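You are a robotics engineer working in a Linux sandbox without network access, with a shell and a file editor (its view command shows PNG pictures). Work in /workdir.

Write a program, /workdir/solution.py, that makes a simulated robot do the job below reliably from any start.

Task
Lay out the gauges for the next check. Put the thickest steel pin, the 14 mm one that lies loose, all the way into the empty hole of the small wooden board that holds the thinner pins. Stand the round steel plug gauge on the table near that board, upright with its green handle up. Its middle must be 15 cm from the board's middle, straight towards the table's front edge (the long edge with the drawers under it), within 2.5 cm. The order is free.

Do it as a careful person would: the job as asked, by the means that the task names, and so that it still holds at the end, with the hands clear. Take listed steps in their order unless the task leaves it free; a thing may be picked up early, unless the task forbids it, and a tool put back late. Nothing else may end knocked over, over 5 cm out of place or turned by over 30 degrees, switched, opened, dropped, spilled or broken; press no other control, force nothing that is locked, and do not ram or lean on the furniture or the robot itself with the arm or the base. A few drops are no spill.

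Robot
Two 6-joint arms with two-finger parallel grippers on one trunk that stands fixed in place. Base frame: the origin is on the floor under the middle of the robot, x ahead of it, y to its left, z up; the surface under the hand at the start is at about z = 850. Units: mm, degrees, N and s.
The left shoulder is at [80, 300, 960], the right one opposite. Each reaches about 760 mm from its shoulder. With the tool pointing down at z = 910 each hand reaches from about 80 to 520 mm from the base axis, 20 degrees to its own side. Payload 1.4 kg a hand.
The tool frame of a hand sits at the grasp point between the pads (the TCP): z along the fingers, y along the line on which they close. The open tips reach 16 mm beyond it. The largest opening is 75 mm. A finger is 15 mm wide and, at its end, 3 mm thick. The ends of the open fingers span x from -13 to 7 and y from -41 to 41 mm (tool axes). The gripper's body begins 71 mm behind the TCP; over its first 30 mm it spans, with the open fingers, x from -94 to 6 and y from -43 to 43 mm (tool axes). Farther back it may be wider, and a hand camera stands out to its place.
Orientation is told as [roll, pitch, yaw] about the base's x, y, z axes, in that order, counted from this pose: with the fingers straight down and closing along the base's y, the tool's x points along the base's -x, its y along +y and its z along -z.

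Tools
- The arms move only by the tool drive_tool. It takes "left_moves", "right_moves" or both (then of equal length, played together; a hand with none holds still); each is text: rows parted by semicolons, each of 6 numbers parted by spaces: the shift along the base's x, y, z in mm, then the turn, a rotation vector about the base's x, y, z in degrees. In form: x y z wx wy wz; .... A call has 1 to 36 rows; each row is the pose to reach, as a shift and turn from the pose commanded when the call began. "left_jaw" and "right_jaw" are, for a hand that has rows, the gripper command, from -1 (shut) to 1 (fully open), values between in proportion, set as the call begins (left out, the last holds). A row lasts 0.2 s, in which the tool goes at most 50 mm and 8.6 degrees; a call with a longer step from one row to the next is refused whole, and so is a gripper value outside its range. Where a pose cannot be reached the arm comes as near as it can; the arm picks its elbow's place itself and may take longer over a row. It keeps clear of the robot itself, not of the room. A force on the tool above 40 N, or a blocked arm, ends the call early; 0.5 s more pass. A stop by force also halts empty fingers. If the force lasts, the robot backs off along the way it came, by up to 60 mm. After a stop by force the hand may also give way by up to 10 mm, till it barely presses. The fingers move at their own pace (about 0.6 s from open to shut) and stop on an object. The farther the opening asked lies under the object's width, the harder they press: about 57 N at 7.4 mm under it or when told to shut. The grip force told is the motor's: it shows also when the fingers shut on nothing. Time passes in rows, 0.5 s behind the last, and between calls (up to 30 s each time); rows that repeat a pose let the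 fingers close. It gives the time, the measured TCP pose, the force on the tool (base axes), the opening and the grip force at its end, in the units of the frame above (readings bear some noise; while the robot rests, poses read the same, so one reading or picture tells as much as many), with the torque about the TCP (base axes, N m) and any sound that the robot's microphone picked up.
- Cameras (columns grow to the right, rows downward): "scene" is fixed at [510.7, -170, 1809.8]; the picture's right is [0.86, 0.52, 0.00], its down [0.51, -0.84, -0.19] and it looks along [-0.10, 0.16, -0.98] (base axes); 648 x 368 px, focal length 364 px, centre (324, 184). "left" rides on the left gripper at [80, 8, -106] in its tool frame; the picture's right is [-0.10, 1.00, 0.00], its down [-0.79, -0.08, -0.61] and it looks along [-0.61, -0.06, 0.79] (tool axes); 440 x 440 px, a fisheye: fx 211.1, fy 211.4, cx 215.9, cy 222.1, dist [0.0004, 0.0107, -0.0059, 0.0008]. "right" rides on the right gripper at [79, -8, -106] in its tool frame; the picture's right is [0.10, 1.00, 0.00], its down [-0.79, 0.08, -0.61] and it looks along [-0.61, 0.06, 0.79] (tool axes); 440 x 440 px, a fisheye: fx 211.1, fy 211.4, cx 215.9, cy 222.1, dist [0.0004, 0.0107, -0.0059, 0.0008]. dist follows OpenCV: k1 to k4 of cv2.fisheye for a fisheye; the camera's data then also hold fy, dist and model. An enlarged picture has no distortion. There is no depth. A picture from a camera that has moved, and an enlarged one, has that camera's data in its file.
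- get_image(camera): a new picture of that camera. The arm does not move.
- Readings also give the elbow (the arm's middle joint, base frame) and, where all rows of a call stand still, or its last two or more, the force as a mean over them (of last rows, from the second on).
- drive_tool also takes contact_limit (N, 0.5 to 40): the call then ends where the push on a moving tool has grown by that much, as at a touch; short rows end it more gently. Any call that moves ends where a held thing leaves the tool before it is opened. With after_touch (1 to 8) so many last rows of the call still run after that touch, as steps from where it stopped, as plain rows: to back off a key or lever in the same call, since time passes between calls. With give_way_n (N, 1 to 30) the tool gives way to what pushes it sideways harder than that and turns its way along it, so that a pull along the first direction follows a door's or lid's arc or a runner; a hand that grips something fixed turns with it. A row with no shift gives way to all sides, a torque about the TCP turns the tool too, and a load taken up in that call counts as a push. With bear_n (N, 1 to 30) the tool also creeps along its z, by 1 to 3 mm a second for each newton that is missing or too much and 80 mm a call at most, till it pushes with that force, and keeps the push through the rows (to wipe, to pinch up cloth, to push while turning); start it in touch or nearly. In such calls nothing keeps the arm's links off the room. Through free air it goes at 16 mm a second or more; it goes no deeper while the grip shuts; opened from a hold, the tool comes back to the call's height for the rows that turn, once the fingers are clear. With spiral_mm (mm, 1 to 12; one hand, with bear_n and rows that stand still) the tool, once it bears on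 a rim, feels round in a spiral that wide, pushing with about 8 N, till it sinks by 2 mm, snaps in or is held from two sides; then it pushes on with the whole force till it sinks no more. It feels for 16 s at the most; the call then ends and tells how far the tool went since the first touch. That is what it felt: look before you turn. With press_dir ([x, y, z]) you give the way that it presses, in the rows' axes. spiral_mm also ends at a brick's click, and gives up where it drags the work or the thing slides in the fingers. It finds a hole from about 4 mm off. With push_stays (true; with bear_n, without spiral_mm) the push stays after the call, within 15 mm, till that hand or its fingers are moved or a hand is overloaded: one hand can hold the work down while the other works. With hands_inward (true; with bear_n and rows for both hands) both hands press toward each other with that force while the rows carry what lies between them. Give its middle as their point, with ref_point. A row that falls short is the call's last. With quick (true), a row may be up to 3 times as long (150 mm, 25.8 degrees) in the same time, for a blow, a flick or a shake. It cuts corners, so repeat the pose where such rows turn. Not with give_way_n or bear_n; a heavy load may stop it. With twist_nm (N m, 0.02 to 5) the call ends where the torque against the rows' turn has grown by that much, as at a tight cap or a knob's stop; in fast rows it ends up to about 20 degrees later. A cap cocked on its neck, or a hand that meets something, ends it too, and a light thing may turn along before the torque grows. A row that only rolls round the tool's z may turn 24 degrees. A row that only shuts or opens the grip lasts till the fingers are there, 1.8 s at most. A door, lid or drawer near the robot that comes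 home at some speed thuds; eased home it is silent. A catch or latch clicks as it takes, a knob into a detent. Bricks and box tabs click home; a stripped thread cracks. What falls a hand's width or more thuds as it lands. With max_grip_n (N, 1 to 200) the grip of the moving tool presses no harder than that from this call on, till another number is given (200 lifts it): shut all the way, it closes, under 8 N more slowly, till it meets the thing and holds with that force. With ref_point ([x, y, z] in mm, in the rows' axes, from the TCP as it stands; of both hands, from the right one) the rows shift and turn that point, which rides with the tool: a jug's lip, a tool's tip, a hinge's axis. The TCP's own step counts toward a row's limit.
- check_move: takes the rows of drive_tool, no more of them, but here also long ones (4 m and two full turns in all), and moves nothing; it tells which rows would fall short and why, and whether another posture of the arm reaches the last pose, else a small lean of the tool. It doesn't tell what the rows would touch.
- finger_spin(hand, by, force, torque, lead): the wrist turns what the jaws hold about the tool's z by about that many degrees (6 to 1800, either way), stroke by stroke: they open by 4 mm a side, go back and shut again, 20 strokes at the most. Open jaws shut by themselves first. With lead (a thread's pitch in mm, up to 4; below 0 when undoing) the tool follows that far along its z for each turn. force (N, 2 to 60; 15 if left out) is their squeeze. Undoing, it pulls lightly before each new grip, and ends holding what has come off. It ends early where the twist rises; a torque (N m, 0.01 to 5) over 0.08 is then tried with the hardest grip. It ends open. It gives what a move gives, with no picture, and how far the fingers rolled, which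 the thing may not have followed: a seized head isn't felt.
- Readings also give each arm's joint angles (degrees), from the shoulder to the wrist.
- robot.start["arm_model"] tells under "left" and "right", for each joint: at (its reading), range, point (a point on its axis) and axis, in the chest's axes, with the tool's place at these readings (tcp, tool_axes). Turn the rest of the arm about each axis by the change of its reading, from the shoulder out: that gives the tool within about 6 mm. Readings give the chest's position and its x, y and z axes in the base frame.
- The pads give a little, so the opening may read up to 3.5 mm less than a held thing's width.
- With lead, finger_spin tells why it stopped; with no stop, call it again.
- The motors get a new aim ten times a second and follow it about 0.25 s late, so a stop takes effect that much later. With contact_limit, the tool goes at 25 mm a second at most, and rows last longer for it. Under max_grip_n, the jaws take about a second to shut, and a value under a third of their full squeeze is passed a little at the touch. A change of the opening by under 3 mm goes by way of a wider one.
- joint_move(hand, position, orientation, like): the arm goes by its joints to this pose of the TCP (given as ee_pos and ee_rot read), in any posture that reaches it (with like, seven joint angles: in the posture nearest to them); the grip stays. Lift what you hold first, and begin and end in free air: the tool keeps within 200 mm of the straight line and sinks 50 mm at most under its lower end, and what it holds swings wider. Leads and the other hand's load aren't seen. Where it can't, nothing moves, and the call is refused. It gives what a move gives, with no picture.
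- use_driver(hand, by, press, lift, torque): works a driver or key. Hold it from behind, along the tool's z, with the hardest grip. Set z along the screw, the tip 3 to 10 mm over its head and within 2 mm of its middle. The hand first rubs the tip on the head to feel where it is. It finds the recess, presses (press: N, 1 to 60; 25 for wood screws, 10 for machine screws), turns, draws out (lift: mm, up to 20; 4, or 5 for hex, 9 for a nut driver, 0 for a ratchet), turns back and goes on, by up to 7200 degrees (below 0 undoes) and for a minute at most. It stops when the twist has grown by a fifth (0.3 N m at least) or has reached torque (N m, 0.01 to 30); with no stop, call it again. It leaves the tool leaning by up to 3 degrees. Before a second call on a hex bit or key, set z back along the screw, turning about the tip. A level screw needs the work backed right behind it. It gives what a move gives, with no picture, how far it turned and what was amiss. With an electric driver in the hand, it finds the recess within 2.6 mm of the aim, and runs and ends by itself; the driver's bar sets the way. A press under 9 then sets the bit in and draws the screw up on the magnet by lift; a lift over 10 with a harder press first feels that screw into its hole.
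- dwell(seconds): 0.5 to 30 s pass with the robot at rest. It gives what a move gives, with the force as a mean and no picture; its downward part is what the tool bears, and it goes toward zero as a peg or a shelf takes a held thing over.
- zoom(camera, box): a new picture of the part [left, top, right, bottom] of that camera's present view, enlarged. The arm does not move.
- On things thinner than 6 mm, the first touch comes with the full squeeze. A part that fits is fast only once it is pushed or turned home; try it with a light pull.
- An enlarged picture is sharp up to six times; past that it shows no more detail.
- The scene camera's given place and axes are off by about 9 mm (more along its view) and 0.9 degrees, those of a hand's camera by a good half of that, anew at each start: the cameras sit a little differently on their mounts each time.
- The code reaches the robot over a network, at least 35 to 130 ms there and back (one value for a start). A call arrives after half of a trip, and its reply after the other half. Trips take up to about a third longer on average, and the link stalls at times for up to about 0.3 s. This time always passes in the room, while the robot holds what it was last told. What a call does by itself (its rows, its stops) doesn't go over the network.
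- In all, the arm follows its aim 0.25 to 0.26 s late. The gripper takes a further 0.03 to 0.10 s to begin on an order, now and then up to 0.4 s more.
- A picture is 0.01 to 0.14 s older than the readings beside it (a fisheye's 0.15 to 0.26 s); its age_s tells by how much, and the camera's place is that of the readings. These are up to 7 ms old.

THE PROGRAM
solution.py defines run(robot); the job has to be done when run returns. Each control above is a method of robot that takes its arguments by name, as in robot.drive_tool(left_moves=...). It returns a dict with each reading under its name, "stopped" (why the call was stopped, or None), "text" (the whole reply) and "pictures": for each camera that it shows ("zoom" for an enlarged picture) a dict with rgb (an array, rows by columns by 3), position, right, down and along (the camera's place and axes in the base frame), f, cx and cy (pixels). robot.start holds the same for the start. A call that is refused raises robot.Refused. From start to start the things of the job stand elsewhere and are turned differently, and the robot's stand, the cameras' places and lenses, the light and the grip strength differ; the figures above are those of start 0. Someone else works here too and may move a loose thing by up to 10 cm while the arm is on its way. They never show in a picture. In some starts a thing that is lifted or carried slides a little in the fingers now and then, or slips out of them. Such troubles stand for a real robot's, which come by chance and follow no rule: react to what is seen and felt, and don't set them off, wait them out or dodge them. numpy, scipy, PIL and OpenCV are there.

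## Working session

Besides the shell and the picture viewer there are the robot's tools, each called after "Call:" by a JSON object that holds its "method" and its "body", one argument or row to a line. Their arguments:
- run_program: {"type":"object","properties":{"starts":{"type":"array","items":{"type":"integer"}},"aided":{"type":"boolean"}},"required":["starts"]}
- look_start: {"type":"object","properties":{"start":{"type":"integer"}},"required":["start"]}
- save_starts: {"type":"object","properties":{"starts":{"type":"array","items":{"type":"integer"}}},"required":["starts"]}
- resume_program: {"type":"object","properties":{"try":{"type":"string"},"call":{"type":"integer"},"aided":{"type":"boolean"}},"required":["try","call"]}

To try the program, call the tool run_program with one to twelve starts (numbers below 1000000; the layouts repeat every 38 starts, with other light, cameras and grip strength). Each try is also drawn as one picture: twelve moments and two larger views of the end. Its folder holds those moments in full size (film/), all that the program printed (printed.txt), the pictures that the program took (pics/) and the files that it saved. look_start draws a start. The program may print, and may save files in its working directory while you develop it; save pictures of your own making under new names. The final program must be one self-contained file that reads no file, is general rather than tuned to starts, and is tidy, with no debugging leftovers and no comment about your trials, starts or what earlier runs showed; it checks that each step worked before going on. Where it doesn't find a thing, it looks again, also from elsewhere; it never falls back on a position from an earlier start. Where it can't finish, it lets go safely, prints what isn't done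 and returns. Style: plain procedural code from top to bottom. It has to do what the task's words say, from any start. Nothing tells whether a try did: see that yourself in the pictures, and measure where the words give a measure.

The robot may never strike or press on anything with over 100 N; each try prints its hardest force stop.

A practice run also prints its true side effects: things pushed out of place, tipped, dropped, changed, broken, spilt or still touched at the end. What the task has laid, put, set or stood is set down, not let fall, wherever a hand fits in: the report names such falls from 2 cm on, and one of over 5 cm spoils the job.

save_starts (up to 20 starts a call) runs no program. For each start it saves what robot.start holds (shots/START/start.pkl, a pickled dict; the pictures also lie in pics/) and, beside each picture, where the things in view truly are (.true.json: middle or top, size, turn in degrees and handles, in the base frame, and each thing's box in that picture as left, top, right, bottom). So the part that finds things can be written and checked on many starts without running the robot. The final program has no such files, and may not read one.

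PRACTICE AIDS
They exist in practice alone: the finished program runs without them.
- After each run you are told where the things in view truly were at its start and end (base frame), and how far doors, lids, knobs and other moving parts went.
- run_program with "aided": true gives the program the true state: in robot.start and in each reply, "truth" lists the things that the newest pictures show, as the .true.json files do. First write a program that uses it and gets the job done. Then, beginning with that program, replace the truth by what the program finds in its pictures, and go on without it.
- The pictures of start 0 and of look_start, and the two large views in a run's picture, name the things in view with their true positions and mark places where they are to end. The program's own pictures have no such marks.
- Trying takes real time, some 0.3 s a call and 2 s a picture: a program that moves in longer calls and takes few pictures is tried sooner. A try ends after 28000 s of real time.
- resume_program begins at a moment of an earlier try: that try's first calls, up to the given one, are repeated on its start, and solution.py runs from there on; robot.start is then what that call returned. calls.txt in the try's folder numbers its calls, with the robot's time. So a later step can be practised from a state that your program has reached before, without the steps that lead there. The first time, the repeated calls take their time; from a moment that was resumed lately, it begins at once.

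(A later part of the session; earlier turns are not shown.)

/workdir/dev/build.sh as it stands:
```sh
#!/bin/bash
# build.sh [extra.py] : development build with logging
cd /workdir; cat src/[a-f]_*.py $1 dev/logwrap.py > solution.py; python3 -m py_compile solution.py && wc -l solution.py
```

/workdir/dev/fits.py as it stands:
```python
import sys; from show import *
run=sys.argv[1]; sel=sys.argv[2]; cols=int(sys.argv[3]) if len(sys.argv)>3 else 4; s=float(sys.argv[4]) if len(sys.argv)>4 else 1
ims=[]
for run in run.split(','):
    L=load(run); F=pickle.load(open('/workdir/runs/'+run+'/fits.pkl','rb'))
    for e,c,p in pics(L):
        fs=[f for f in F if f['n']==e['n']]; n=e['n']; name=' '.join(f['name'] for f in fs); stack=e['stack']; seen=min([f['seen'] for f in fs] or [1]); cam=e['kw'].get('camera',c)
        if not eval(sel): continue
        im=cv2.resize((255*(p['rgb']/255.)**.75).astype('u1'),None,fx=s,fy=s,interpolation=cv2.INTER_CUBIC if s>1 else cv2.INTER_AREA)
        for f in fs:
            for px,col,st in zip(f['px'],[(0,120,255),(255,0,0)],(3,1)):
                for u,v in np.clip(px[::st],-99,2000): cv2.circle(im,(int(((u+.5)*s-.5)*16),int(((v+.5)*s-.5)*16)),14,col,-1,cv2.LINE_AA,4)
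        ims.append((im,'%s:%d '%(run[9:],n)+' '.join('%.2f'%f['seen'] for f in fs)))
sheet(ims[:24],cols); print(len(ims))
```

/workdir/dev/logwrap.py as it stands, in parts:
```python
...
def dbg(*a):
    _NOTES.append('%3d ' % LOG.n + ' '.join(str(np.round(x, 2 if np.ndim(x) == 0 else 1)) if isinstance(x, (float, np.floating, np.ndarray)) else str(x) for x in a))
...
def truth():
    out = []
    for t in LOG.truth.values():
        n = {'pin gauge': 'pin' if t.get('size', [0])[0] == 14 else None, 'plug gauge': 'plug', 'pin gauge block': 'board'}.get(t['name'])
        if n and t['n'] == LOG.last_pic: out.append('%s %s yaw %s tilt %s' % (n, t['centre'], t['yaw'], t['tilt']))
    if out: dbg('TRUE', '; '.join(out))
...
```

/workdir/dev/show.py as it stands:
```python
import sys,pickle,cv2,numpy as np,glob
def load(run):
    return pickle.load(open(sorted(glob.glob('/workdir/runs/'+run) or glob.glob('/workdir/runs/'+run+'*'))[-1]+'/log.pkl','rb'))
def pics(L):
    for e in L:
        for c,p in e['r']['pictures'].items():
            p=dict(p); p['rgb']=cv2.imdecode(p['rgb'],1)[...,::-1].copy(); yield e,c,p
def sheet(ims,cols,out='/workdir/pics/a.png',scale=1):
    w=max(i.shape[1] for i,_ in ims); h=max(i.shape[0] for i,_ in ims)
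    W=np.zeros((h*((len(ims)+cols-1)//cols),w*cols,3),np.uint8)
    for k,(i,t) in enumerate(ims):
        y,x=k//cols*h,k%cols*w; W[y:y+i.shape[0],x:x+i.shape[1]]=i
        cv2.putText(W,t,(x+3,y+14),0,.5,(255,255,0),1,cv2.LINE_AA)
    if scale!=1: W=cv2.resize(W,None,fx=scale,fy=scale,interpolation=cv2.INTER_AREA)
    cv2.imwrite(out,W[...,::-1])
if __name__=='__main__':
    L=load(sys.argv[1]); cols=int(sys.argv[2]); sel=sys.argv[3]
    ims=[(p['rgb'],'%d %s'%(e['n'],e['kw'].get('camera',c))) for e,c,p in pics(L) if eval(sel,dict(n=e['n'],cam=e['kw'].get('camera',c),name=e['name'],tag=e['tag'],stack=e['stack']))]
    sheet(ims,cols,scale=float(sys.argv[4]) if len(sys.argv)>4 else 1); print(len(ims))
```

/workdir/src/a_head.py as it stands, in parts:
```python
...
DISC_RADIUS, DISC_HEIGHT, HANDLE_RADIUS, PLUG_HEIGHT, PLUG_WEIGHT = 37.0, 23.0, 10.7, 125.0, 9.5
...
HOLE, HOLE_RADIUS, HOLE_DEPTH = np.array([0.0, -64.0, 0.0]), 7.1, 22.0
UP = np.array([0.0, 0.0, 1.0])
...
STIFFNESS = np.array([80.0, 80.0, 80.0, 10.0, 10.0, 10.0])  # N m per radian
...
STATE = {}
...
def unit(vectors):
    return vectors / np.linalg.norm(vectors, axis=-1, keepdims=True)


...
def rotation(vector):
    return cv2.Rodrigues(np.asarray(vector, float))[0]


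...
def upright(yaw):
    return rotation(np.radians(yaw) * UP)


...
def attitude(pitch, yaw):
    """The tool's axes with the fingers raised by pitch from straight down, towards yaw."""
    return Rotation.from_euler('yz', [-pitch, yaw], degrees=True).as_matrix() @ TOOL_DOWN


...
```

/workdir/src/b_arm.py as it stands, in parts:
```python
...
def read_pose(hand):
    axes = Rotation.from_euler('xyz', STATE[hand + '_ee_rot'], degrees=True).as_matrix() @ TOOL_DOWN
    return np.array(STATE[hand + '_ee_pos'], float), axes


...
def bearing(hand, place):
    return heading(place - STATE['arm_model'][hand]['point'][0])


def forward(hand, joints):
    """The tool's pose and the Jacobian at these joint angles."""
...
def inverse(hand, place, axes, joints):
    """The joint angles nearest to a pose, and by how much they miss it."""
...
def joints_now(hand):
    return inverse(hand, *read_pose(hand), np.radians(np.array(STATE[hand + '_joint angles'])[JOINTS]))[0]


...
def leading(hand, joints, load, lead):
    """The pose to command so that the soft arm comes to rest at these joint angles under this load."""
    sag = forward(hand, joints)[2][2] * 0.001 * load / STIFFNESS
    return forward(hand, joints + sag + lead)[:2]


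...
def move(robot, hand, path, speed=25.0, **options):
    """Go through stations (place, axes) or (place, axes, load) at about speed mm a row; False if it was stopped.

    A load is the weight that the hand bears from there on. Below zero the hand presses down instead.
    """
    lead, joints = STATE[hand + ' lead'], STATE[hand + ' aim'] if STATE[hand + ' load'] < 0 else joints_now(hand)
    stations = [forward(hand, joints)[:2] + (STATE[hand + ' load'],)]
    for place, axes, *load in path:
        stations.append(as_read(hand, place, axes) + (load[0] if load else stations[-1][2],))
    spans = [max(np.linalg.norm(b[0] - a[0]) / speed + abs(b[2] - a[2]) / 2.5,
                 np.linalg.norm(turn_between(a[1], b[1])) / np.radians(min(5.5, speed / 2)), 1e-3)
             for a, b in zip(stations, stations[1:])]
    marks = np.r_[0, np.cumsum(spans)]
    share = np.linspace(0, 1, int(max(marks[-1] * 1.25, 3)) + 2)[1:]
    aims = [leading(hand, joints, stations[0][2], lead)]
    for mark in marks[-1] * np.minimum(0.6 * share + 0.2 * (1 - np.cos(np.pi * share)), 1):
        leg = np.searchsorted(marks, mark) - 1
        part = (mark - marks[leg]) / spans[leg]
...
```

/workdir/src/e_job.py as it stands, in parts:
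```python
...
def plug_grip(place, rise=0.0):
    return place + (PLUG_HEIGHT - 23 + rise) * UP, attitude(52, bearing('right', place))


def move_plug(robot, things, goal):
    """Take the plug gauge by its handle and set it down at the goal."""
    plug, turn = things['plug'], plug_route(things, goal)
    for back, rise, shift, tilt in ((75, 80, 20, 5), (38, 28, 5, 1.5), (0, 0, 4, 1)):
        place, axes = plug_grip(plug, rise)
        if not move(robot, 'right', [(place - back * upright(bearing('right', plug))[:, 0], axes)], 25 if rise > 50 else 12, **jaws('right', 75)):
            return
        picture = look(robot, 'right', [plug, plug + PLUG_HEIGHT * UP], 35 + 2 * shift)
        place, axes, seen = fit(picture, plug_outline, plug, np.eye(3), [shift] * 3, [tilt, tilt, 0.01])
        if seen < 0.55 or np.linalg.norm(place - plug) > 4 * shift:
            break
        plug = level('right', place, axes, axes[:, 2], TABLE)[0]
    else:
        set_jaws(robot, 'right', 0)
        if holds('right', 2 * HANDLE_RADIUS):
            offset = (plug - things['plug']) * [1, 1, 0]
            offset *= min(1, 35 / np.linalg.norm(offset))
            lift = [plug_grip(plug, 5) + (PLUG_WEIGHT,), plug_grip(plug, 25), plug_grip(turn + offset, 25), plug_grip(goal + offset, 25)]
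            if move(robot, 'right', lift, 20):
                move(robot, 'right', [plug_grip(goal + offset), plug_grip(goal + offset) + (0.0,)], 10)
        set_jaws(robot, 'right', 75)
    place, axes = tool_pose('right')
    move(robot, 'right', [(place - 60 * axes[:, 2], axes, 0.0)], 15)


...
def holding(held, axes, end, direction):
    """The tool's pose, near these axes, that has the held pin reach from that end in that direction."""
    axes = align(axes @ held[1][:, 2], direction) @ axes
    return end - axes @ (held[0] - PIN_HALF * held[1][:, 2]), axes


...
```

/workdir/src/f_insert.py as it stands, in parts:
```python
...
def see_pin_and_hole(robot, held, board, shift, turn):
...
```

```bash
cd /workdir; cut -c1-170 runs/013_start1/notes.txt; echo ======; cut -c1-170 runs/013_start11/notes.txt | head -75
```

```text
  2 fit  [393.2 298.4 878.9] d [ 3.7 -1.7  5.8] [-0.  0.  0.] seen 0.96
  4 fit  [ 390.8 -298.9  889.7] d [ 6.6  1.8 -5.4] [-0. -0.  0.] seen 0.9
  5 move left [ 300.  370. 1090.] miss [ 1.2  1.1 -0.2] [ 0.1 -0.1 -0.1]
  6 move right [ 300. -370. 1090.] miss [ 0.8 -0.4 -0.3] [ 0.2 -0.1  0.1]
  7 TRUE pin [435.0, 100.0, 857.0] yaw -90.0 tilt 90; plug [457.0, -200.0, 912.0] yaw 173.0 tilt 0
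  8 fit board [622.9 -34.5 874.1] d [ 3.1 -1.5 -5.9] [ 0.2 -0.   0.5] seen 0.94
  9 fit plug [ 447.6 -210.7  847.7] d [ 2.6 -7.7 -2.3] [-0.4 -0.3 -0. ] seen 0.8
 10 fit pin [429.1  88.2 854.1] d [-3.8 -2.9 -0.9] [ 0.1 -0.8  0. ] seen 0.97
 10 PLUG OFF [ -25.3 -177.5   -2.3]
 11 move right [ 374.5 -227.5 1029.7] miss [-0.8  0.5  2.9] [-0.4 -0.4 -0.2]
 13 fit plug [ 455.2 -192.   847. ] d [ 7.6 18.7 -0.7] [ 1.8  0.7 -0. ] seen 0.85
 13 level right [-2.7 -3.7 -1.6] [ 1.2 -0.2 -1.5]
 14 move right [ 421.7 -210.4  980. ] miss [ 1.1 -1.8  2.5] [ 0.3 -0.2 -0.3]
 16 fit plug [ 457.2 -197.1  850.7] d [-1.3  4.1  0.7] [-1.1 -0.3 -0. ] seen 0.14
 17 move right [ 374.9 -219.9 1014.5] miss [-0.4 -0.1 -0.6] [-0.2  0.2 -0.3]
 18 move right [ 300. -370. 1090.] miss [ 0.2 -1.6  1.3] [-0.   0.1 -0.2]
 19 TRUE pin [435.0, 100.0, 857.0] yaw -90.0 tilt 90; plug [417.0, -122.0, 912.0] yaw 161.0 tilt 0
 20 fit board [622.9 -34.5 874.2] d [ 3.1 -2.3 -5.8] [ 0.2 -0.1  0.5] seen 0.94
 21 fit plug [ 408.5 -132.1  847.9] d [ 2.1 -6.3 -2.1] [-0.3 -0.4 -0. ] seen 0.82
 22 fit pin [429.1  88.1 854. ] d [-1.9 -3.   1.1] [ 0.1 -0.9  0. ] seen 1.0
 22 PLUG OFF [-64.4 -98.9  -2.1]
 23 move right [ 340.9 -164.7 1029.9] miss [0.3 0.1 1.1] [ 0.2 -0.5 -0.1]
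 25 fit plug [ 417.8 -122.7  850.7] d [9.3 9.4 2.8] [ 0.4  0.1 -0. ] seen 0.79
 25 level right [-2.2 -4.5 -1.5] [ 1.4 -0.1 -1.8]
 26 move right [ 384.  -141.5  980. ] miss [ 1.  -0.1 -1. ] [ 0.1 -0.2  0.1]
 28 fit plug [ 418.7 -125.7  851.4] d [ 0.5 -0.9  1.4] [-0.1 -0.1 -0. ] seen 0.76
 28 level right [-1.1 -4.4 -0.7] [ 1.4 -0.1 -1.7]
 29 move right [ 418.4 -125.3  952. ] miss [-0.1 -0.9  1.1] [-0.1 -0.3 -0. ]
 31 fit plug [ 421.6 -127.1  849.7] d [ 3.2 -1.7 -0.3] [-0.1 -0.1 -0. ] seen 0.75
 31 level right [-1.3 -4.2 -1. ] [ 1.3 -0.  -1.7]
 32 jaws right 21.7
 33 move right [485.6 -27.9 977. ] miss [ 1.5 -0.9 -4.1] [-0.7  0.4 -0.5]
 34 move right [485.6 -27.9 952. ] miss [ 1.1 -1.5 -1.7] [-0.  -0.2 -0.3]
 35 jaws right 74.7
 36 move right [445.5 -51.6 982.7] miss [-2.3  0.2  0.2] [ 0.1 -0.2 -0. ]
 37 move right [ 300. -370. 1090.] miss [1.2 1.3 1.2] [ 0.2 -0.2 -0.2]
 38 TRUE pin [435.0, 100.0, 857.0] yaw -90.0 tilt 90; plug [479.0, -23.0, 912.0] yaw 168.0 tilt 0
 39 fit board [622.9 -34.4 874.2] d [ 2.8 -1.4 -5.8] [ 0.2 -0.   0.4] seen 0.93
 40 fit plug [471.4 -34.7 847.5] d [ 4.4 -4.7 -2.5] [-0.2 -0.5  0. ] seen 0.75
 41 fit pin [429.1  88.2 854. ] d [-1.8 -3.  -0.9] [ 0.1 -0.9  0. ] seen 1.0
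 41 PLUG OFF [-1.5 -1.6 -2.5]
 41 grip ('left', array([ 1.  , -0.01, -0.  ]), 8, 0)
 42 move left [ 351.7  118.4 1033.6] miss [-0.6 -1.  -1.6] [-0.2  0.8  0.3]
 43 move left [403.8  88.5 943.5] miss [-1.2 -0.1 -0.3] [-0.  -0.4 -0.4]
 45 fit pin [437.8 104.1 857.1] d [16.1  3.1  8.4] [-0.1  1.9  0. ] seen 0.88
 45 level left [ 0.2 -0.   0. ] [ 0.   0.1 -0. ]
 46 move left [412.2 103.6 894.5] miss [-3.4  1.6  0.3] [0.4 0.4 0.1]
 48 fit pin [437.7 102.6 857.4] d [-1.5  0.4  0.2] [ 0.2  0.1 -0. ] seen 0.95
 48 level left [-0.3  0.   0.5] [ 0.  -0.1  0. ]
 49 move left [413.1 102.1 866.5] miss [0.4 0.7 0.5] [-0.   0.1  0.2]
 51 fit pin [437.5 100.6 856.6] d [-2.1 -0.4 -0.9] [ 0.  -0.4  0. ] seen 0.86
 52 jaws left 12.9
 53 move left [411.6 107.  900.7] miss [ 0.3 -1.6  5.9] [ 0.  -0.6 -0.1]
 54 move left [345.1 209.5 948.7] miss [-1.  -0.1 -0.1] [ 0.4 -0.5 -0.2]
 55 move right [ 440.  120. 1030.] miss [ 1.4  2.1 -0.7] [-0.  -0.   0.5]
 58 move left [409.6 148.1 933.8] miss [-1.6  1.6  1.3] [ 0.  -0.4  0.4]
 60 fit free_end [423.7 131.2 958.2] d [-2.7 -0.9  5.7] [-0.7 -1.  -0. ] seen 0.88
 60 TRUE pin [419.0, 137.0, 957.0] yaw -135.0 tilt 162; plug [479.0, -23.0, 912.0] yaw 168.0 tilt 0; board [630.0, -20.0, 865.0] yaw -90.0 tilt 0
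 60 offset [ -3.   -3.8 -49.8] [-0.2  0.9  0.3]
 61 move left [415.8 145.5 957.3] miss [-1.4 -0.9 -3. ] [0.1 0.7 0.1]
 63 fit free_end [430.3 131.5 986.2] d [ 0.3 -0.1  0.1] [-0.3 -0.1  0. ] seen 0.89
 63 TRUE pin [425.0, 137.0, 985.0] yaw -135.0 tilt 162; plug [479.0, -23.0, 912.0] yaw 168.0 tilt 0; board [630.0, -20.0, 865.0] yaw -90.0 tilt 0
 63 offset [  1.7   0.6 -21.7] [0.2 1.  0.2]
 64 move left [421.2 140.1 981.1] miss [-0.9  0.1 -1. ] [ 0.1  0.1 -0. ]
 66 fit free_end [ 436.5  126.7 1008.3] d [1.6 0.3 0.2] [0.1 0.3 0. ] seen 0.89
 66 TRUE pin [430.0, 131.0, 1007.0] yaw -134.0 tilt 162; plug [479.0, -23.0, 912.0] yaw 168.0 tilt 0; board [630.0, -20.0, 865.0] yaw -90.0 tilt 0
 66 offset [2.3 0.1 1.8] [ 0.3 -0.1 -0.1]
 67 move left [420.5 138.9 980.8] miss [-0.7 -0.4 -0.8] [-0.1 -0.1 -0.1]
 69 fit free_end [ 435.7  125.7 1007.6] d [ 0.4 -0.2  0.4] [-0.1  0.1  0. ] seen 0.91
 69 TRUE pin [429.0, 129.0, 1006.0] yaw -134.0 tilt 162; plug [479.0, -23.0, 912.0] yaw 168.0 tilt 0; board [630.0, -20.0, 865.0] yaw -90.0 tilt 0
 69 offset [ 1.1 -0.2  1.2] [ 0.1 -0.1 -0. ]
 70 jaws right 12.7
 71 jaws left 33.8
 72 move left [ 348.5  204.6 1002.1] miss [-2.1  1.2 -5.2] [ 0.1  0.7 -0.3]
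 73 move left [ 300.  370. 1090.] miss [-0.1 -0.1  2.1] [0.3 0.1 0.5]
 74 move right [ 583.7 -112.3  998.4] miss [ 3.6 -0.2  7.7] [ 0.4 -1.5  0.5]
 76 fit board [633.3 -28.  878.6] d [10.4  6.5  4.3] [-1.1  0.4  0.8] seen 0.97
 76 level right [-1.4 -3.4 -0.3] [ 1.1 -0.6 -1. ]
 78 fit pin [ 583.  -109.9  965.8] d [-3.   0.   0.3] [ 0.2  0.4 -0. ] seen 0.71
 78 fit board [634.6 -25.4 879.8] d [ 0.2  0.1 -0.2] [0. 0. 0.] seen 0.49
 78 tip-hole [-51.7  -0.9  51.3] lean [-6.7 -0.9 -0.4] held [22.4  0.1 11.5] hole [634.9 -89.4 879.7]
 79 move right [627.  -92.2 954.7] miss [-0.8  0.1  1.9] [0.  0.1 0.1]
 81 fit board [633.3 -23.7 880.3] d [-1.2  1.7  0.5] [0.1 0.1 0.4] seen 0.88
 81 level right [-1.2 -3.5 -0.1] [ 1.1 -0.7 -1.1]
 83 fit pin [631.  -91.5 927.7] d [-0.2 -0.1 -0. ] [-0.1 -0.2 -0. ] seen 0.78
 83 fit board [634.  -23.8 879.8] d [ 0.3  0.  -0.2] [0. 0. 0.] seen 0.41
 83 tip-hole [ 0.3 -2.3 13.3] lean [-8.4  0.3 -0.6] held [22.5 -0.  11.4] hole [634.7 -87.8 879.7]
 83 CHECKPOINT hole
 83 TRUE pin [627.0, -87.0, 928.0] yaw -163.0 tilt 171; plug [479.0, -23.0, 912.0] yaw 168.0 tilt 0; board [630.0, -20.0, 865.0] yaw -90.0 tilt 0
======
  2 fit  [396.5 303.8 892.9] d [ 1.7  6.  -7.9] [-0. -0.  0.] seen 0.94
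  4 fit  [ 303.8 -304.3  883.2] d [ 3.2 -3.9  1.7] [-0. -0.  0.] seen 0.94
  5 move left [ 300.  370. 1090.] miss [1.1 0.  0.3] [-0.3  0.   0. ]
  6 move right [ 300. -370. 1090.] miss [1.8 0.2 1.3] [ 0.4 -0.2 -0.4]
  7 TRUE pin [385.0, 100.0, 857.0] yaw -90.0 tilt 90; plug [447.0, -268.0, 912.0] yaw -97.0 tilt 0
  8 fit board [591.   -9.8 874.7] d [ 1.  -1.8 -5.3] [ 0.1 -0.1 -0.2] seen 0.97
  9 fit plug [ 457.3 -255.5  846.7] d [ 4.3 -7.1 -3.3] [-0.1 -1.   0. ] seen 0.83
 10 fit pin [395.5 110.  854.5] d [ 2.  -2.5  1.5] [ 0.1  0.  -0. ] seen 1.0
 10 PLUG OFF [  16.3 -245.7   -3.3]
 11 move right [ 382.8 -263.9 1028.7] miss [0.8 0.8 1.4] [-0.2 -0.2  0.6]
 13 fit plug [ 465.8 -263.2  901.6] d [ 8.5 -7.7 54.9] [  0.9 -10.3   0. ] seen 0.82
 13 level right [44.1  0.3  6.5] [-0.1 10.3  0.2]
 14 move right [ 382.2 -270.6  980. ] miss [ 0.7 -0.5 -0.3] [ 0.1 -0.2 -0. ]
 16 fit plug [ 423.4 -268.5  853.9] d [ 3.3 -1.3  3.9] [ 0.3 -0.4  0. ] seen 0.81
 16 level right [47.7 -0.1  7.4] [ 0.  10.7  0. ]
 17 move right [ 421.8 -269.6  952. ] miss [-0.7  1.   1.7] [ 0.1 -0.2 -0.1]
 19 fit plug [ 422.5 -267.6  849.3] d [ 0.7  2.  -0.7] [-0.1  0.1  0. ] seen 0.8
 19 level right [47.   0.   7.2] [-0.  10.7  0.1]
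 20 jaws right 20.2
 21 STOPPED stopped in row 23 (right hand): the arm was blocked; the commanded pose is now the measured one
 22 jaws right 74.9
 23 move right [ 373.4  -50.4 1012.3] miss [ -2.9  -5.5 -12.1] [-1.6  2.   0.1]
 24 move right [ 300. -370. 1090.] miss [-2.   0.5 -4.7] [-0.2  0.5 -0.5]
 25 TRUE pin [385.0, 100.0, 857.0] yaw -90.0 tilt 90; plug [416.0, -44.0, 912.0] yaw -71.0 tilt 0
 26 fit board [591.   -9.8 874.7] d [ 1.  -1.8 -5.3] [ 0.1 -0.1 -0.2] seen 0.96
 27 fit plug [426.4 -33.6 848.1] d [ 4.3  1.  -1.9] [ 0.2 -0.9  0. ] seen 0.79
 28 fit pin [395.5 110.  854.3] d [ 0.  -2.7  1.5] [ 0.1  0.  -0. ] seen 1.0
 28 PLUG OFF [-14.6 -23.8  -1.9]
 29 move right [ 365.7  -77.7 1030.1] miss [0.6 3.3 0.4] [0.6 0.  0.6]
 31 fit plug [393.2 -33.9 849.1] d [-33.2  -0.3   1. ] [ 0.3 -0.5  0. ] seen 0.76
 31 level right [46.3  0.   5.7] [-0.  11.2  0.1]
 32 move right [361.2 -59.2 980. ] miss [ 1.9  0.2 -1.4] [-0.   0.1 -0.2]
 34 fit plug [390.1 -33.7 850.5] d [-0.8  1.8  0.5] [-0.1  0.1  0. ] seen 0.77
 34 level right [46.7  0.   6.2] [-0.  11.   0.1]
 35 move right [390.6 -33.2 952. ] miss [-0.4 -0.8  0.5] [-0.1  0.3 -0.5]
 37 fit plug [390.  -31.6 850.9] d [-0.6  1.7  0.9] [-0.3  0.1  0. ] seen 0.76
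 37 level right [47.3  0.4  7.1] [-0.1 10.8  0.2]
 38 jaws right 20.2
 39 STOPPED stopped in row 9 (right hand): the arm was blocked; the commanded pose is now the measured one
 40 jaws right 74.9
 41 move right [ 373.   -35.9 1010. ] miss [ -3.8  -5.  -14.1] [-1.3  1.9  0. ]
 42 move right [ 300. -370. 1090.] miss [-1.4 -0.7 -1.5] [ 0.1  0.2 -0.9]
 43 TRUE pin [385.0, 100.0, 857.0] yaw -90.0 tilt 90; plug [417.0, -32.0, 912.0] yaw -71.0 tilt 0
 44 fit board [591.   -9.7 874.8] d [ 1.  -1.7 -5.2] [ 0.1 -0.1 -0.2] seen 0.95
 45 fit plug [427.4 -21.3 848.3] d [ 2.9 -1.8 -1.7] [ 0.2 -0.9  0. ] seen 0.8
 46 fit pin [395.5 110.  854.3] d [ 0.  -2.7  1.5] [ 0.1  0.  -0. ] seen 1.0
 46 PLUG OFF [-13.7 -11.5  -1.7]
 47 move right [ 367.6  -66.6 1030.3] miss [ 0.6  2.6 -0.1] [0.  0.3 0.5]
 49 fit plug [392.7 -20.5 849.4] d [-34.6   0.7   1.1] [ 0.1 -0.2  0. ] seen 0.8
 49 level right [46.9  0.5  6.2] [-0.2 11.1  0.3]
 50 move right [362.4 -45.7 980. ] miss [-0.   0.6 -0.9] [-0.  -0.1 -0.1]
 52 fit plug [390.4 -20.1 850.3] d [-1.1  1.2  0.3] [0.  0.1 0. ] seen 0.76
 52 level right [47.1  0.3  6.5] [-0.1 11.   0.2]
 53 move right [390.9 -20.2 952. ] miss [ 0.2 -1.8 -2.1] [-0.3  0.3 -0.5]
 55 fit plug [390.6 -18.1 850.5] d [-0.3  2.1  0.5] [-0.1 -0.   0. ] seen 0.78
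 55 level right [47.6  0.4  6.8] [-0.1 11.   0.3]
 56 jaws right 20.2
 57 STOPPED stopped in row 8 (right hand): the arm was blocked; the commanded pose is now the measured one
 58 jaws right 74.6
 59 move right [ 375.5  -35.8 1014.3] miss [ -1.2  -4.4 -11.2] [-1.4  1.7  0.1]
 60 move right [ 300. -370. 1090.] miss [-0.3  0.3 -5.8] [ 0.1  0.4 -0.9]
 61 TRUE pin [385.0, 100.0, 857.0] yaw -90.0 tilt 90; plug [418.0, -32.0, 912.0] yaw -71.0 tilt 0
 62 fit board [591.1  -9.8 874.7] d [ 1.1 -1.8 -5.3] [ 0.1 -0.1 -0.2] seen 0.95
 63 fit plug [428.4 -20.7 848.3] d [ 2.4 -1.7 -1.7] [ 0.2 -0.9  0. ] seen 0.79
 64 fit pin [395.4 110.  854.5] d [ 2.  -2.5  1.4] [ 0.1  0.  -0. ] seen 1.0
 64 PLUG OFF [-12.6 -11.   -1.7]
 65 move right [ 368.7  -66.  1030.3] miss [ 1.6  3.4 -2.8] [0.1 0.  0.9]
 67 fit plug [392.9 -20.1 849.2] d [-35.6   0.6   0.8] [ 0.3 -0.1  0. ] seen 0.79
 67 level right [46.8  0.2  5.9] [-0.1 11.2  0.2]
 68 move right [363.  -45.8 980. ] miss [-0.4  1.7  0.3] [ 0.  -0.1 -0. ]
 70 fit plug [391.9 -19.9 849.9] d [-0.2  1.5 -0.1] [-0.   0.1  0. ] seen 0.75
 70 level right [46.7  0.2  6. ] [-0.1 11.2  0.1]
 71 move right [392.1 -19.7 952. ] miss [ 2.  -3.1 -0.1] [ 0.1  0.  -1.1]
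 73 fit plug [391.6 -18.3 851.1] d [-0.5  1.4  1.1] [-0.2 -0.   0. ] seen 0.79
 73 level right [47.6  0.5  6.7] [-0.2 11.   0.3]
```

```bash
cd /workdir; python3 - <<'E'
import sys; sys.path.insert(0,'dev')
from show import *
np.set_printoptions(precision=1,suppress=True,linewidth=200)
for run,ns in (('013_start11',(21,39,57)),('013_start1',(33,34))):
    L=load(run)
    for n in ns:
        e=L[n]; rows=np.array([r.split() for r in e['kw']['right_moves'].split(';')],float); p0=np.array(L[n-1]['r']['right_ee_pos']); r=e['r']
        print(run,n,len(rows),'rows; start',p0,L[n-1]['r']['right_ee_rot'],'end',r['right_ee_pos'],r['right_ee_rot'],'F',r['right_ft_force'],'dt',round(r['time']-L[n-1]['r']['time'],2),'next',L[n+1]['r']['right_ee_pos'])
        print('   z',rows[:,2]); print('   step',np.linalg.norm(np.diff(np.vstack([np.zeros(3),rows[:,:3]]),axis=0),axis=1),'last',rows[-1])
print(L[33]['r']['text'][:600]); print(load('013_start11')[21]['r']['text'][:900])
E
grep -n STOPPED runs/013_start11/notes.txt; grep -h "blocked" runs/0*/notes.txt | cut -c1-100 | head -20
```

```text
013_start11 21 23 rows; start [ 439.4 -268.   997.3] [0.3, -62.8, 4.8] end [412.2, -20.1, 997.4] [0.6, -57.7, 37.5] F [-0.3, 1.2, -4.2] dt 5.7 next [422.5, -12.0, 1020.8]
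   z [ 11.9  23.1  35.9  50.1  65.7  82.7 100.1 106.3 102.2 102.1 102.1 102.2 102.3 102.6 103.2 104.  104.8 105.7 106.5 107.3 108.1 108.8 108.8]
   step [12.2 12.  13.4 14.8 16.2 17.4 17.4 13.7 20.5 20.  20.3 20.8 20.5 19.9 18.6 18.7 17.8 16.8 16.4 14.4 13.1 11.7 10.2] last [ -1.8 274.6 108.8   5.6 -15.2  33.9]
013_start11 39 9 rows; start [403.1 -21.2 997.4] [0.2, -63.4, 39.4] end [411.9, -4.3, 997.9] [0.0, -58.5, 39.6] F [0.2, -0.4, -3.7] dt 2.9 next [421.3, 3.8, 1019.3]
   z [ 12.5  29.4  48.6  67.7  87.9 106.4 109.1 112.7 111.6]
   step [13.1 17.5 19.9 19.8 20.6 18.5  7.3 14.5  9.1] last [ 33.5  40.4 111.6   9.9 -12.3   0.7]
013_start11 57 8 rows; start [402.7  -7.8 998.9] [-0.3, -63.5, 41.1] end [412.1, -5.3, 998.7] [-0.5, -58.3, 40.2] F [0.7, 0.6, -5.0] dt 2.7 next [423.8, 4.0, 1024.1]
   z [ 11.3  27.9  47.9  69.8  92.1 110.9 108.6 110.3]
   step [11.9 17.5 20.7 22.5 22.6 18.9 11.5 10.6] last [ 35.2  24.9 110.3  10.  -12.   -0.8]
013_start1 33 14 rows; start [ 419.6 -121.   951.9] [3.9, -52.4, 22.8] end [481.7, -23.5, 979.7] [4.1, -52.6, 29.9] F [-4.0, -2.9, -9.5] dt 3.4 next [482.1, -22.9, 952.3]
   z [10.5 23.2 35.8 50.2 66.2 84.4 88.2 91.8 92.2 92.  93.8 95.5 97.  98.2]
   step [11.2 13.9 14.  15.8 17.2 18.3 11.7 21.1 18.7 16.7 16.  14.6 12.8 10.5] last [ 86.8 116.6  98.2   6.6 -11.9   7.3]
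013_start1 34 9 rows; start [481.7 -23.5 979.7] [4.1, -52.6, 29.9] end [482.1, -22.9, 952.3] [3.6, -51.8, 30.1] F [-2.1, -1.8, 4.2] dt 2.3 next [482.2, -22.8, 943.3]
   z [ -10.9  -18.   -26.4  -35.7  -55.1  -73.5  -89.8 -103.1 -113.2]
   step [11.   7.1  8.4  9.3 20.6 19.9 17.9 15.  11.6] last [ -26.3  -19.4 -113.2   -8.8   13.4   -0.9]
time: 44.3
left_ee_pos: [298.2, 369.3, 1089.4]
left_ee_rot: [-0.1, -34.8, 15.3]
left_ft_force: [2.0, -0.3, 1.2]
left_ft_torque: [0.01, 0.07, 0.08]
left_finger_gap: 75.0
left_grip_force: 0.1
left_joint angles: [-16.5, -22.4, 0.0, 100.9, 66.8, 89.2, -1.0]
left_elbow: [-16.9, 277.0, 1204.0]
right_ee_pos: [481.7, -23.5, 979.7]
right_ee_rot: [4.1, -52.6, 29.9]
right_ft_force: [-4.0, -2.9, -9.5]
right_ft_torque: [0.01, 0.04, -0.01]
right_finger_gap: 21.7
right_grip_force: 56.1
right_joint angles: [32.4, 16.2, 0.0, 99.8, 11.3, 87.9, 1.6]
right_elbow: [138.8, -249.9, 1213.9]
right joints allow a turn 
time: 30.1
left_ee_pos: [298.4, 369.9, 1089.1]
left_ee_rot: [0.4, -35.1, 14.8]
left_ft_force: [0.3, -0.5, -0.1]
left_ft_torque: [0.01, -0.03, -0.01]
left_finger_gap: 74.9
left_grip_force: 0.1
left_joint angles: [-16.5, -22.7, 0.0, 101.2, 66.4, 89.4, -1.4]
left_elbow: [-17.9, 277.1, 1204.0]
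right_ee_pos: [412.2, -20.1, 997.4]
right_ee_rot: [0.6, -57.7, 37.5]
right_ft_force: [-0.3, 1.2, -4.2]
right_ft_torque: [0.06, 0.01, -0.09]
right_finger_gap: 19.8
right_grip_force: 50.6
right_joint angles: [38.5, 1.2, 0.0, 116.6, 4.5, 90.3, 0.6]
right_elbow: [80.0, -284.0, 1224.1]
right joints allow a turn about the tool's z of: [120.0, -120.0]
chest position: [0.1, 0.0, 960.1]
chest axes: [[1.0, 0.0, -0.0001], [0.0, 1.0, 0.0], [0.0001, 0.0, 1.0]]
stops so far: 1
stopped in row 23 (right hand): the arm was blocked; the commanded pose is now the measured one
20: 21 STOPPED stopped in row 23 (right hand): the arm was blocked; the commanded pose is now the measured one
39: 39 STOPPED stopped in row 9 (right hand): the arm was blocked; the commanded pose is now the measured one
58: 57 STOPPED stopped in row 8 (right hand): the arm was blocked; the commanded pose is now the measured one
77: 75 STOPPED stopped in row 8 (right hand): the arm was blocked; the commanded pose is now the measured one
96: 93 STOPPED stopped in row 8 (right hand): the arm was blocked; the commanded pose is now the measured one
115:111 STOPPED stopped in row 8 (right hand): the arm was blocked; the commanded pose is now the measured one
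134:129 STOPPED stopped in row 8 (right hand): the arm was blocked; the commanded pose is now the measured one
153:147 STOPPED stopped in row 8 (right hand): the arm was blocked; the commanded pose is now the measured one
 19 STOPPED stopped in row 11 (right hand): the arm was blocked; the commanded pose is now the measu
 52 STOPPED stopped in row 20 (left hand): the arm was blocked (hand on something outside); the comm
 21 STOPPED stopped in row 23 (right hand): the arm was blocked; the commanded pose is now the measu
 39 STOPPED stopped in row 9 (right hand): the arm was blocked; the commanded pose is now the measur
 57 STOPPED stopped in row 8 (right hand): the arm was blocked; the commanded pose is now the measur
 75 STOPPED stopped in row 8 (right hand): the arm was blocked; the commanded pose is now the measur
 93 STOPPED stopped in row 8 (right hand): the arm was blocked; the commanded pose is now the measur
111 STOPPED stopped in row 8 (right hand): the arm was blocked; the commanded pose is now the measur
129 STOPPED stopped in row 8 (right hand): the arm was blocked; the commanded pose is now the measur
147 STOPPED stopped in row 8 (right hand): the arm was blocked; the commanded pose is now the measur
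```

```bash
cd /workdir; python3 - <<'E'
import re
def sub(f,a,b):
    s=open(f).read(); assert s.count(a)==1,(f,a,s.count(a)); open(f,'w').write(s.replace(a,b))
sub('src/b_arm.py',"""    sag = forward(hand, joints)[2][2] * 0.001 * load / STIFFNESS
    return forward(hand, joints + sag + lead)[:2]""","""    _, axes, jacobian = forward(hand, joints)
    levers = jacobian[2] + np.cross(jacobian[3:].T, axes @ STATE[hand + ' error'][0])[:, 2]
    return forward(hand, joints + 0.001 * levers * load / STIFFNESS + lead)[:2]""")
sub('src/b_arm.py',"np.linalg.norm(b[0] - a[0]) / speed + abs","np.linalg.norm((b[0] - a[0]) * [1, 1, 1.6]) / speed + abs")
sub('src/e_job.py',"""            offset *= min(1, 35 / np.linalg.norm(offset))
            lift = [plug_grip(plug, 5) + (PLUG_WEIGHT,), plug_grip(plug, 25), plug_grip(turn + offset, 25), plug_grip(goal + offset, 25)]
            if move(robot, 'right', lift, 20):
                move(robot, 'right', [plug_grip(goal + offset), plug_grip(goal + offset) + (0.0,)], 10)
""","""            turn, goal = turn + offset, goal + offset
            # One call from lifting to setting down: at rest under this weight the arm counts as blocked.
            move(robot, 'right', [plug_grip(plug, 5) + (PLUG_WEIGHT,), plug_grip(plug, 22), plug_grip(turn, 22), plug_grip(goal, 22),
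                                  plug_grip(goal, 22), plug_grip(goal), plug_grip(goal) + (0.0,)], 26)
""")
sub('src/e_job.py',"plug_grip(goal, 22),\n                                  plug_grip(goal, 22), plug_grip(goal),","plug_grip(goal, 22),\n                                  plug_grip(goal),")
E
cat > dev/sub.py <<'E'
def sub(f,a,b):
    f='/workdir/src/'+f; s=open(f).read(); assert s.count(a)==1,(f,a,s.count(a)); open(f,'w').write(s.replace(a,b))
E
cat > dev/x1.py <<'E'

def experiment(robot):
    import pickle
    n, st, kw = pickle.load(open('/workdir/runs/013_start1/cp_hole.pkl', 'rb')); STATE.clear(); STATE.update(st)
    held, board = kw['held'], kw['board']
    hole = board[0] + board[1] @ HOLE
    ahead, axes = upright(bearing('right', hole))[:, 0], attitude(62, bearing('right', hole))
    lean = lambda a: unit(UP - np.tan(np.radians(a)) * ahead)
    def see():
        nonlocal held, board, hole
        held, board = see_pin_and_hole(robot, held, board, 1, 1); truth(); dbg('force', STATE['right_ft_force'])
        hole = board[0] + board[1] @ HOLE
    for k in range(2):
        move(robot, 'right', [holding(held, axes, hole + 2.5 * ahead + 5 * UP, lean(8))], 5); see()
    h = hole.copy(); H = held
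    move(robot, 'right', [holding(H, axes, h + 2.5 * ahead, lean(8)), holding(H, axes, h + 2.5 * ahead, lean(8)) + (-0.7,)], 2); see()
    move(robot, 'right', [holding(H, axes, h - 2 * ahead - 1.5 * UP, lean(8))], 1); see()
    move(robot, 'right', [holding(H, axes, h - 1 * ahead - 6 * UP, lean(0))], 3); see()
    move(robot, 'right', [holding(H, axes, h - 14 * UP, lean(0))], 3); see()
    move(robot, 'right', [holding(H, axes, h - 22 * UP, lean(0))], 3); see()
E
dev/build.sh dev/x1.py
```

```text
862 solution.py
```

Call:
{"method": "resume_program", "body": {
  "try": "013_start1",
  "call": 83,
  "aided": true
}}

```text
start 1: the program ran to its end; ended at 144 s after 21 calls; force stops 0; side effects: pin is still touched; picture: runs/014_start1/film.png
truly, at the start (base frame, mm): pin gauge middle [435.0, 100.0, 857.0], turned -90.0 degrees; 14 mm hole top [630.0, -84.0, 858.0], turned -90.0 degrees; plug gauge middle [457.0, -200.0, 912.0], turned 173.0 degrees; loading table top [690.0, 221.0, 850.0], turned -90.0 degrees; tool holder middle [380.0, -555.0, 937.0], turned -90.0 degrees; right table drawer middle [482.0, -110.0, 726.0], slid to 0.0 (shut 0.0, open 320.0); tool holder rack middle [485.0, -555.0, 881.0], turned 0.0 degrees; tool holder middle [520.0, -555.0, 945.0], turned -90.0 degrees; left table drawer middle [482.0, 540.0, 726.0], slid to 0.0 (shut 0.0, open 320.0); tool holder middle [590.0, -555.0, 949.0], turned -90.0 degrees; pin gauge middle [630.0, -52.0, 893.0], turned -90.0 degrees; pin gauge middle [630.0, 44.0, 893.0], turned -90.0 degrees; pin gauge middle [630.0, -20.0, 893.0], turned -90.0 degrees; pin gauge block middle [630.0, -20.0, 865.0], turned -90.0 degrees; pin gauge middle [630.0, 12.0, 893.0],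 turned -90.0 degrees; bronze sleeve middle [830.0, -310.0, 877.0], turned -90.0 degrees
truly, at the end (base frame, mm): pin gauge middle [639.0, -80.0, 915.0], turned -162.0 degrees; 14 mm hole top [630.0, -84.0, 858.0], turned -90.0 degrees; plug gauge middle [479.0, -23.0, 912.0], turned 168.0 degrees; loading table top [690.0, 221.0, 850.0], turned -90.0 degrees; pin gauge middle [630.0, -52.0, 893.0], turned -90.0 degrees; pin gauge middle [630.0, -20.0, 893.0], turned -90.0 degrees; pin gauge block middle [630.0, -20.0, 865.0], turned -90.0 degrees; pin gauge middle [630.0, 12.0, 893.0], turned -90.0 degrees; pin gauge middle [630.0, 44.0, 893.0], turned -90.0 degrees; right table drawer middle [482.0, -110.0, 726.0], slid to 0.0 (shut 0.0, open 320.0); bronze sleeve middle [830.0, -310.0, 877.0], turned -90.0 degrees; bronze sleeve middle [825.0, -400.0, 877.0], turned -70.0 degrees; left table drawer middle [482.0, 540.0, 726.0], slid to 0.0 (shut 0.0, open 320.0)
truly, parts that move: right table drawer slides from 0 (shut) to 320 (open) mm: 0 at the start, 0 to 0 on the way, 0 at the end; left table drawer slides from 0 (shut) to 320 (open) mm: 0 at the start, 0 to 0 on the way, 0 at the end
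```

```bash
cd /workdir; grep -v " fit " runs/014_start1/notes.txt | cut -c1-130; python3 dev/fits.py 014_start1 "'pin' in name" 4
```

```text
  1 move right [629.6 -89.6 944.4] miss [-1.2  0.3  1.1] [-0.   0.3  0.3]
  3 tip-hole [ 3.8 -1.1  4. ] lean [-8.3  0.2 -0.6] held [22.4  0.1 11.5] hole [635.1 -87.9 879.8]
  3 TRUE pin [630.0, -85.0, 918.0] yaw -162.0 tilt 171; plug [479.0, -23.0, 912.0] yaw 168.0 tilt 0; board [630.0, -20.0, 865.0] y
  3 force [-4.3, -2.7, 0.7]
  4 move right [630.  -89.8 944.4] miss [-2.6  0.1 -2. ] [-0.2  0.6  0.3]
  6 tip-hole [ 5.1 -0.4  6.7] lean [-8.6  0.1 -0.7] held [22.7  0.  11.3] hole [635.7 -88.5 880.1]
  6 TRUE pin [631.0, -84.0, 921.0] yaw -162.0 tilt 171; plug [479.0, -23.0, 912.0] yaw 168.0 tilt 0; board [630.0, -20.0, 865.0] y
  6 force [-2.9, -0.8, -1.9]
  7 move right [630.7 -90.3 939.9] miss [0.1 0.1 0.5] [-0.1  0.1 -0.3]
  9 tip-hole [2.  1.2 0.3] lean [-8.   0.1 -0.6] held [23.2 -0.  10.7] hole [635.9 -89.7 879.1]
  9 TRUE pin [629.0, -83.0, 915.0] yaw -162.0 tilt 171; plug [479.0, -23.0, 912.0] yaw 168.0 tilt 0; board [630.0, -20.0, 865.0] y
  9 force [0.8, -0.1, 1.5]
 10 move right [626.5 -91.9 938.4] miss [-3.5 -1.  -1.1] [-0.2  0.6 -0.3]
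 12 tip-hole [1.7 0.9 0.3] lean [-8.4 -0.  -0.6] held [23.1 -0.  10.8] hole [635.9 -89.8 879.2]
 12 TRUE pin [628.0, -83.0, 915.0] yaw -162.0 tilt 171; plug [479.0, -23.0, 912.0] yaw 168.0 tilt 0; board [630.0, -20.0, 865.0] y
 12 force [5.7, 1.4, 0.5]
 13 move right [635.3 -88.6 934.4] miss [-1.2 -1.3 -4.9] [-0.1  0.6 -0.4]
 15 tip-hole [1.7 0.4 0.5] lean [-0.6  0.3 -0. ] held [22.3  0.1 11.5] hole [635.8 -89.4 878.9]
 15 TRUE pin [632.0, -82.0, 915.0] yaw -162.0 tilt 179; plug [479.0, -23.0, 912.0] yaw 168.0 tilt 0; board [630.0, -20.0, 865.0] y
 15 force [-6.2, -2.4, 1.3]
 16 move right [636.2 -88.3 926.4] miss [ -3.2  -0.3 -12.4] [-0.6  1.8 -0.4]
 18 tip-hole [5.8 0.4 0.6] lean [-2.   0.4 -0. ] held [22.4  0.  11.6] hole [635.8 -89.8 878.1]
 18 TRUE pin [635.0, -81.0, 915.0] yaw -162.0 tilt 177; plug [479.0, -23.0, 912.0] yaw 168.0 tilt 0; board [630.0, -20.0, 865.0] y
 18 force [-1.9, -0.3, 3.5]
 19 move right [636.2 -88.3 918.4] miss [ -6.2  -1.4 -20.3] [-1.   3.  -0.3]
 21 tip-hole [10.2  0.5  0.8] lean [-3.3  0.3 -0.1] held [22.4  0.  11.6] hole [635.9 -89.9 877.8]
 21 TRUE pin [639.0, -80.0, 915.0] yaw -162.0 tilt 176; plug [479.0, -23.0, 912.0] yaw 168.0 tilt 0; board [630.0, -20.0, 865.0] y
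 21 force [-2.0, -0.6, 5.8]
7
```

View /workdir/pics/a.png

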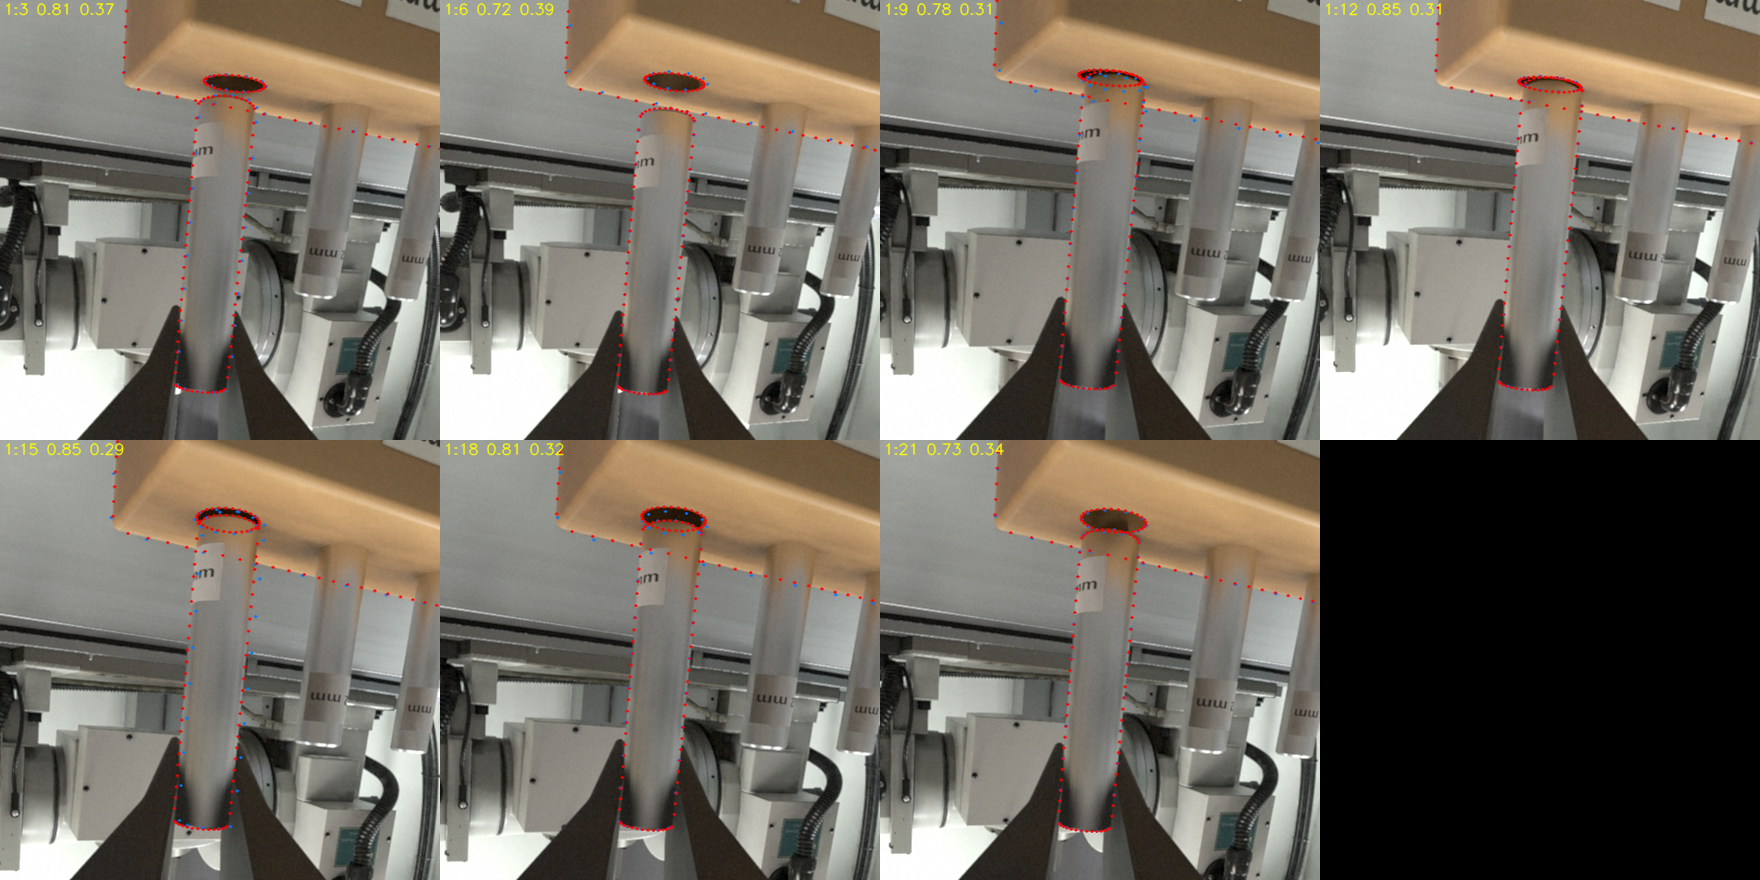

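```bash
cd /workdir; cat > dev/joints.py <<'E'
import sys; sys.path.insert(0,'/workdir/dev')
from show import *
exec(open('/workdir/src/a_head.py').read()+open('/workdir/src/b_arm.py').read())
np.set_printoptions(precision=2,suppress=True,linewidth=200)
base=load(sys.argv[1]); L=base[:int(sys.argv[2])+1]+(load(sys.argv[3])[1:] if len(sys.argv)>3 else [])
first=int(sys.argv[4]) if len(sys.argv)>4 else int(sys.argv[2])-5
STATE.update(base[0]['r']); h='right'; cmd=read_pose(h); prev=None
for k,e in enumerate(L[1:],1):
    STATE.update(e['r'])
    if e['name']=='drive_tool' and h+'_moves' in e['kw']:
        r=np.array(e['kw'][h+'_moves'].split(';')[-1].split(),float); cmd=(cmd[0]+r[:3],rotation(np.radians(r[3:]))@cmd[1])
        if e['r']['stopped']: cmd=read_pose(h)
        q=joints_now(h); qc=inverse(h,*cmd,q)[0]
        if k>=first: print('%3d'%e['n'],'dcmd',np.degrees(qc-prev[0]),'dq',np.degrees(q-prev[1]),'lag',np.degrees(qc-q))
        prev=(qc,q)
print(np.degrees(q)); J=forward(h,q)[2]; b=upright(bearing(h,cmd[0])); print('mm per deg (ahead,left,up)\n',b.T@J[:3]*np.pi/180)
E
python3 dev/joints.py 013_start1 83 014_start1 70
```

```text
 70 dcmd [-0.  0. -0.  0. -0. -0.] dq [ 0.    0.04 -0.14  0.   -0.09 -0.38] lag [ 0.23  0.76 -0.64 -0.4  -0.41 -0.13]
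 74 dcmd [-23.72  -3.2   16.89 -20.84  13.28 -13.71] dq [-23.22  -2.93  17.01 -19.19  12.85 -13.58] lag [-0.28  0.49 -0.76 -2.05  0.02 -0.26]
 79 dcmd [ 0.72 13.12 -9.54 -4.76  0.69 -0.98] dq [ 0.34 13.22 -9.34 -5.29  0.44 -0.98] lag [ 0.1   0.38 -0.95 -1.52  0.27 -0.25]
  1 dcmd [-0.02  1.6  -0.44 -0.99 -0.94 -0.03] dq [ 0.03  1.6  -0.38 -1.12 -0.37 -0.02] lag [ 0.06  0.39 -1.01 -1.38 -0.3  -0.27]
  4 dcmd [-0.18 -0.96 -0.11  0.78 -0.42 -0.07] dq [-0.09 -0.01 -0.48  0.19 -0.09  0.02] lag [-0.03 -0.57 -0.63 -0.8  -0.62 -0.36]
  7 dcmd [-0.24  1.94  1.73  0.93 -0.35 -0.08] dq [-0.16  0.32  0.77 -0.59 -0.73 -0.17] lag [-0.11  1.06  0.33  0.72 -0.24 -0.27]
 10 dcmd [-0.   -1.74  1.61 -0.87 -0.   -0.  ] dq [-0.02 -0.19  0.75 -1.06 -0.01 -0.06] lag [-0.09 -0.49  1.19  0.91 -0.23 -0.21]
 13 dcmd [  0.04   4.83 -13.35  17.14   0.03  -0.02] dq [  0.15   3.04 -12.01  16.98   0.12  -0.14] lag [-0.2   1.3  -0.15  1.07 -0.33 -0.09]
 16 dcmd [-0.    0.85  1.49 -2.04 -0.    0.  ] dq [-0.21  0.21  0.85 -2.36 -0.19 -0.03] lag [ 0.01  1.94  0.49  1.38 -0.14 -0.06]
 19 dcmd [-0.04  0.68  0.79 -1.46 -0.03 -0.  ] dq [ 0.01  0.36  0.4  -1.97  0.01  0.02] lag [-0.04  2.25  0.88  1.89 -0.18 -0.08]
[19.96 38.6  85.04 -8.16 88.41  0.68]
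mm per deg (ahead,left,up)
 [[  0.    -0.39  -3.99  -2.5    0.06  -0.01]
 [ 10.82   0.     0.03   0.02  -2.9    0.77]
 [ -0.   -10.47  -7.6   -3.46  -0.04   0.02]]
```

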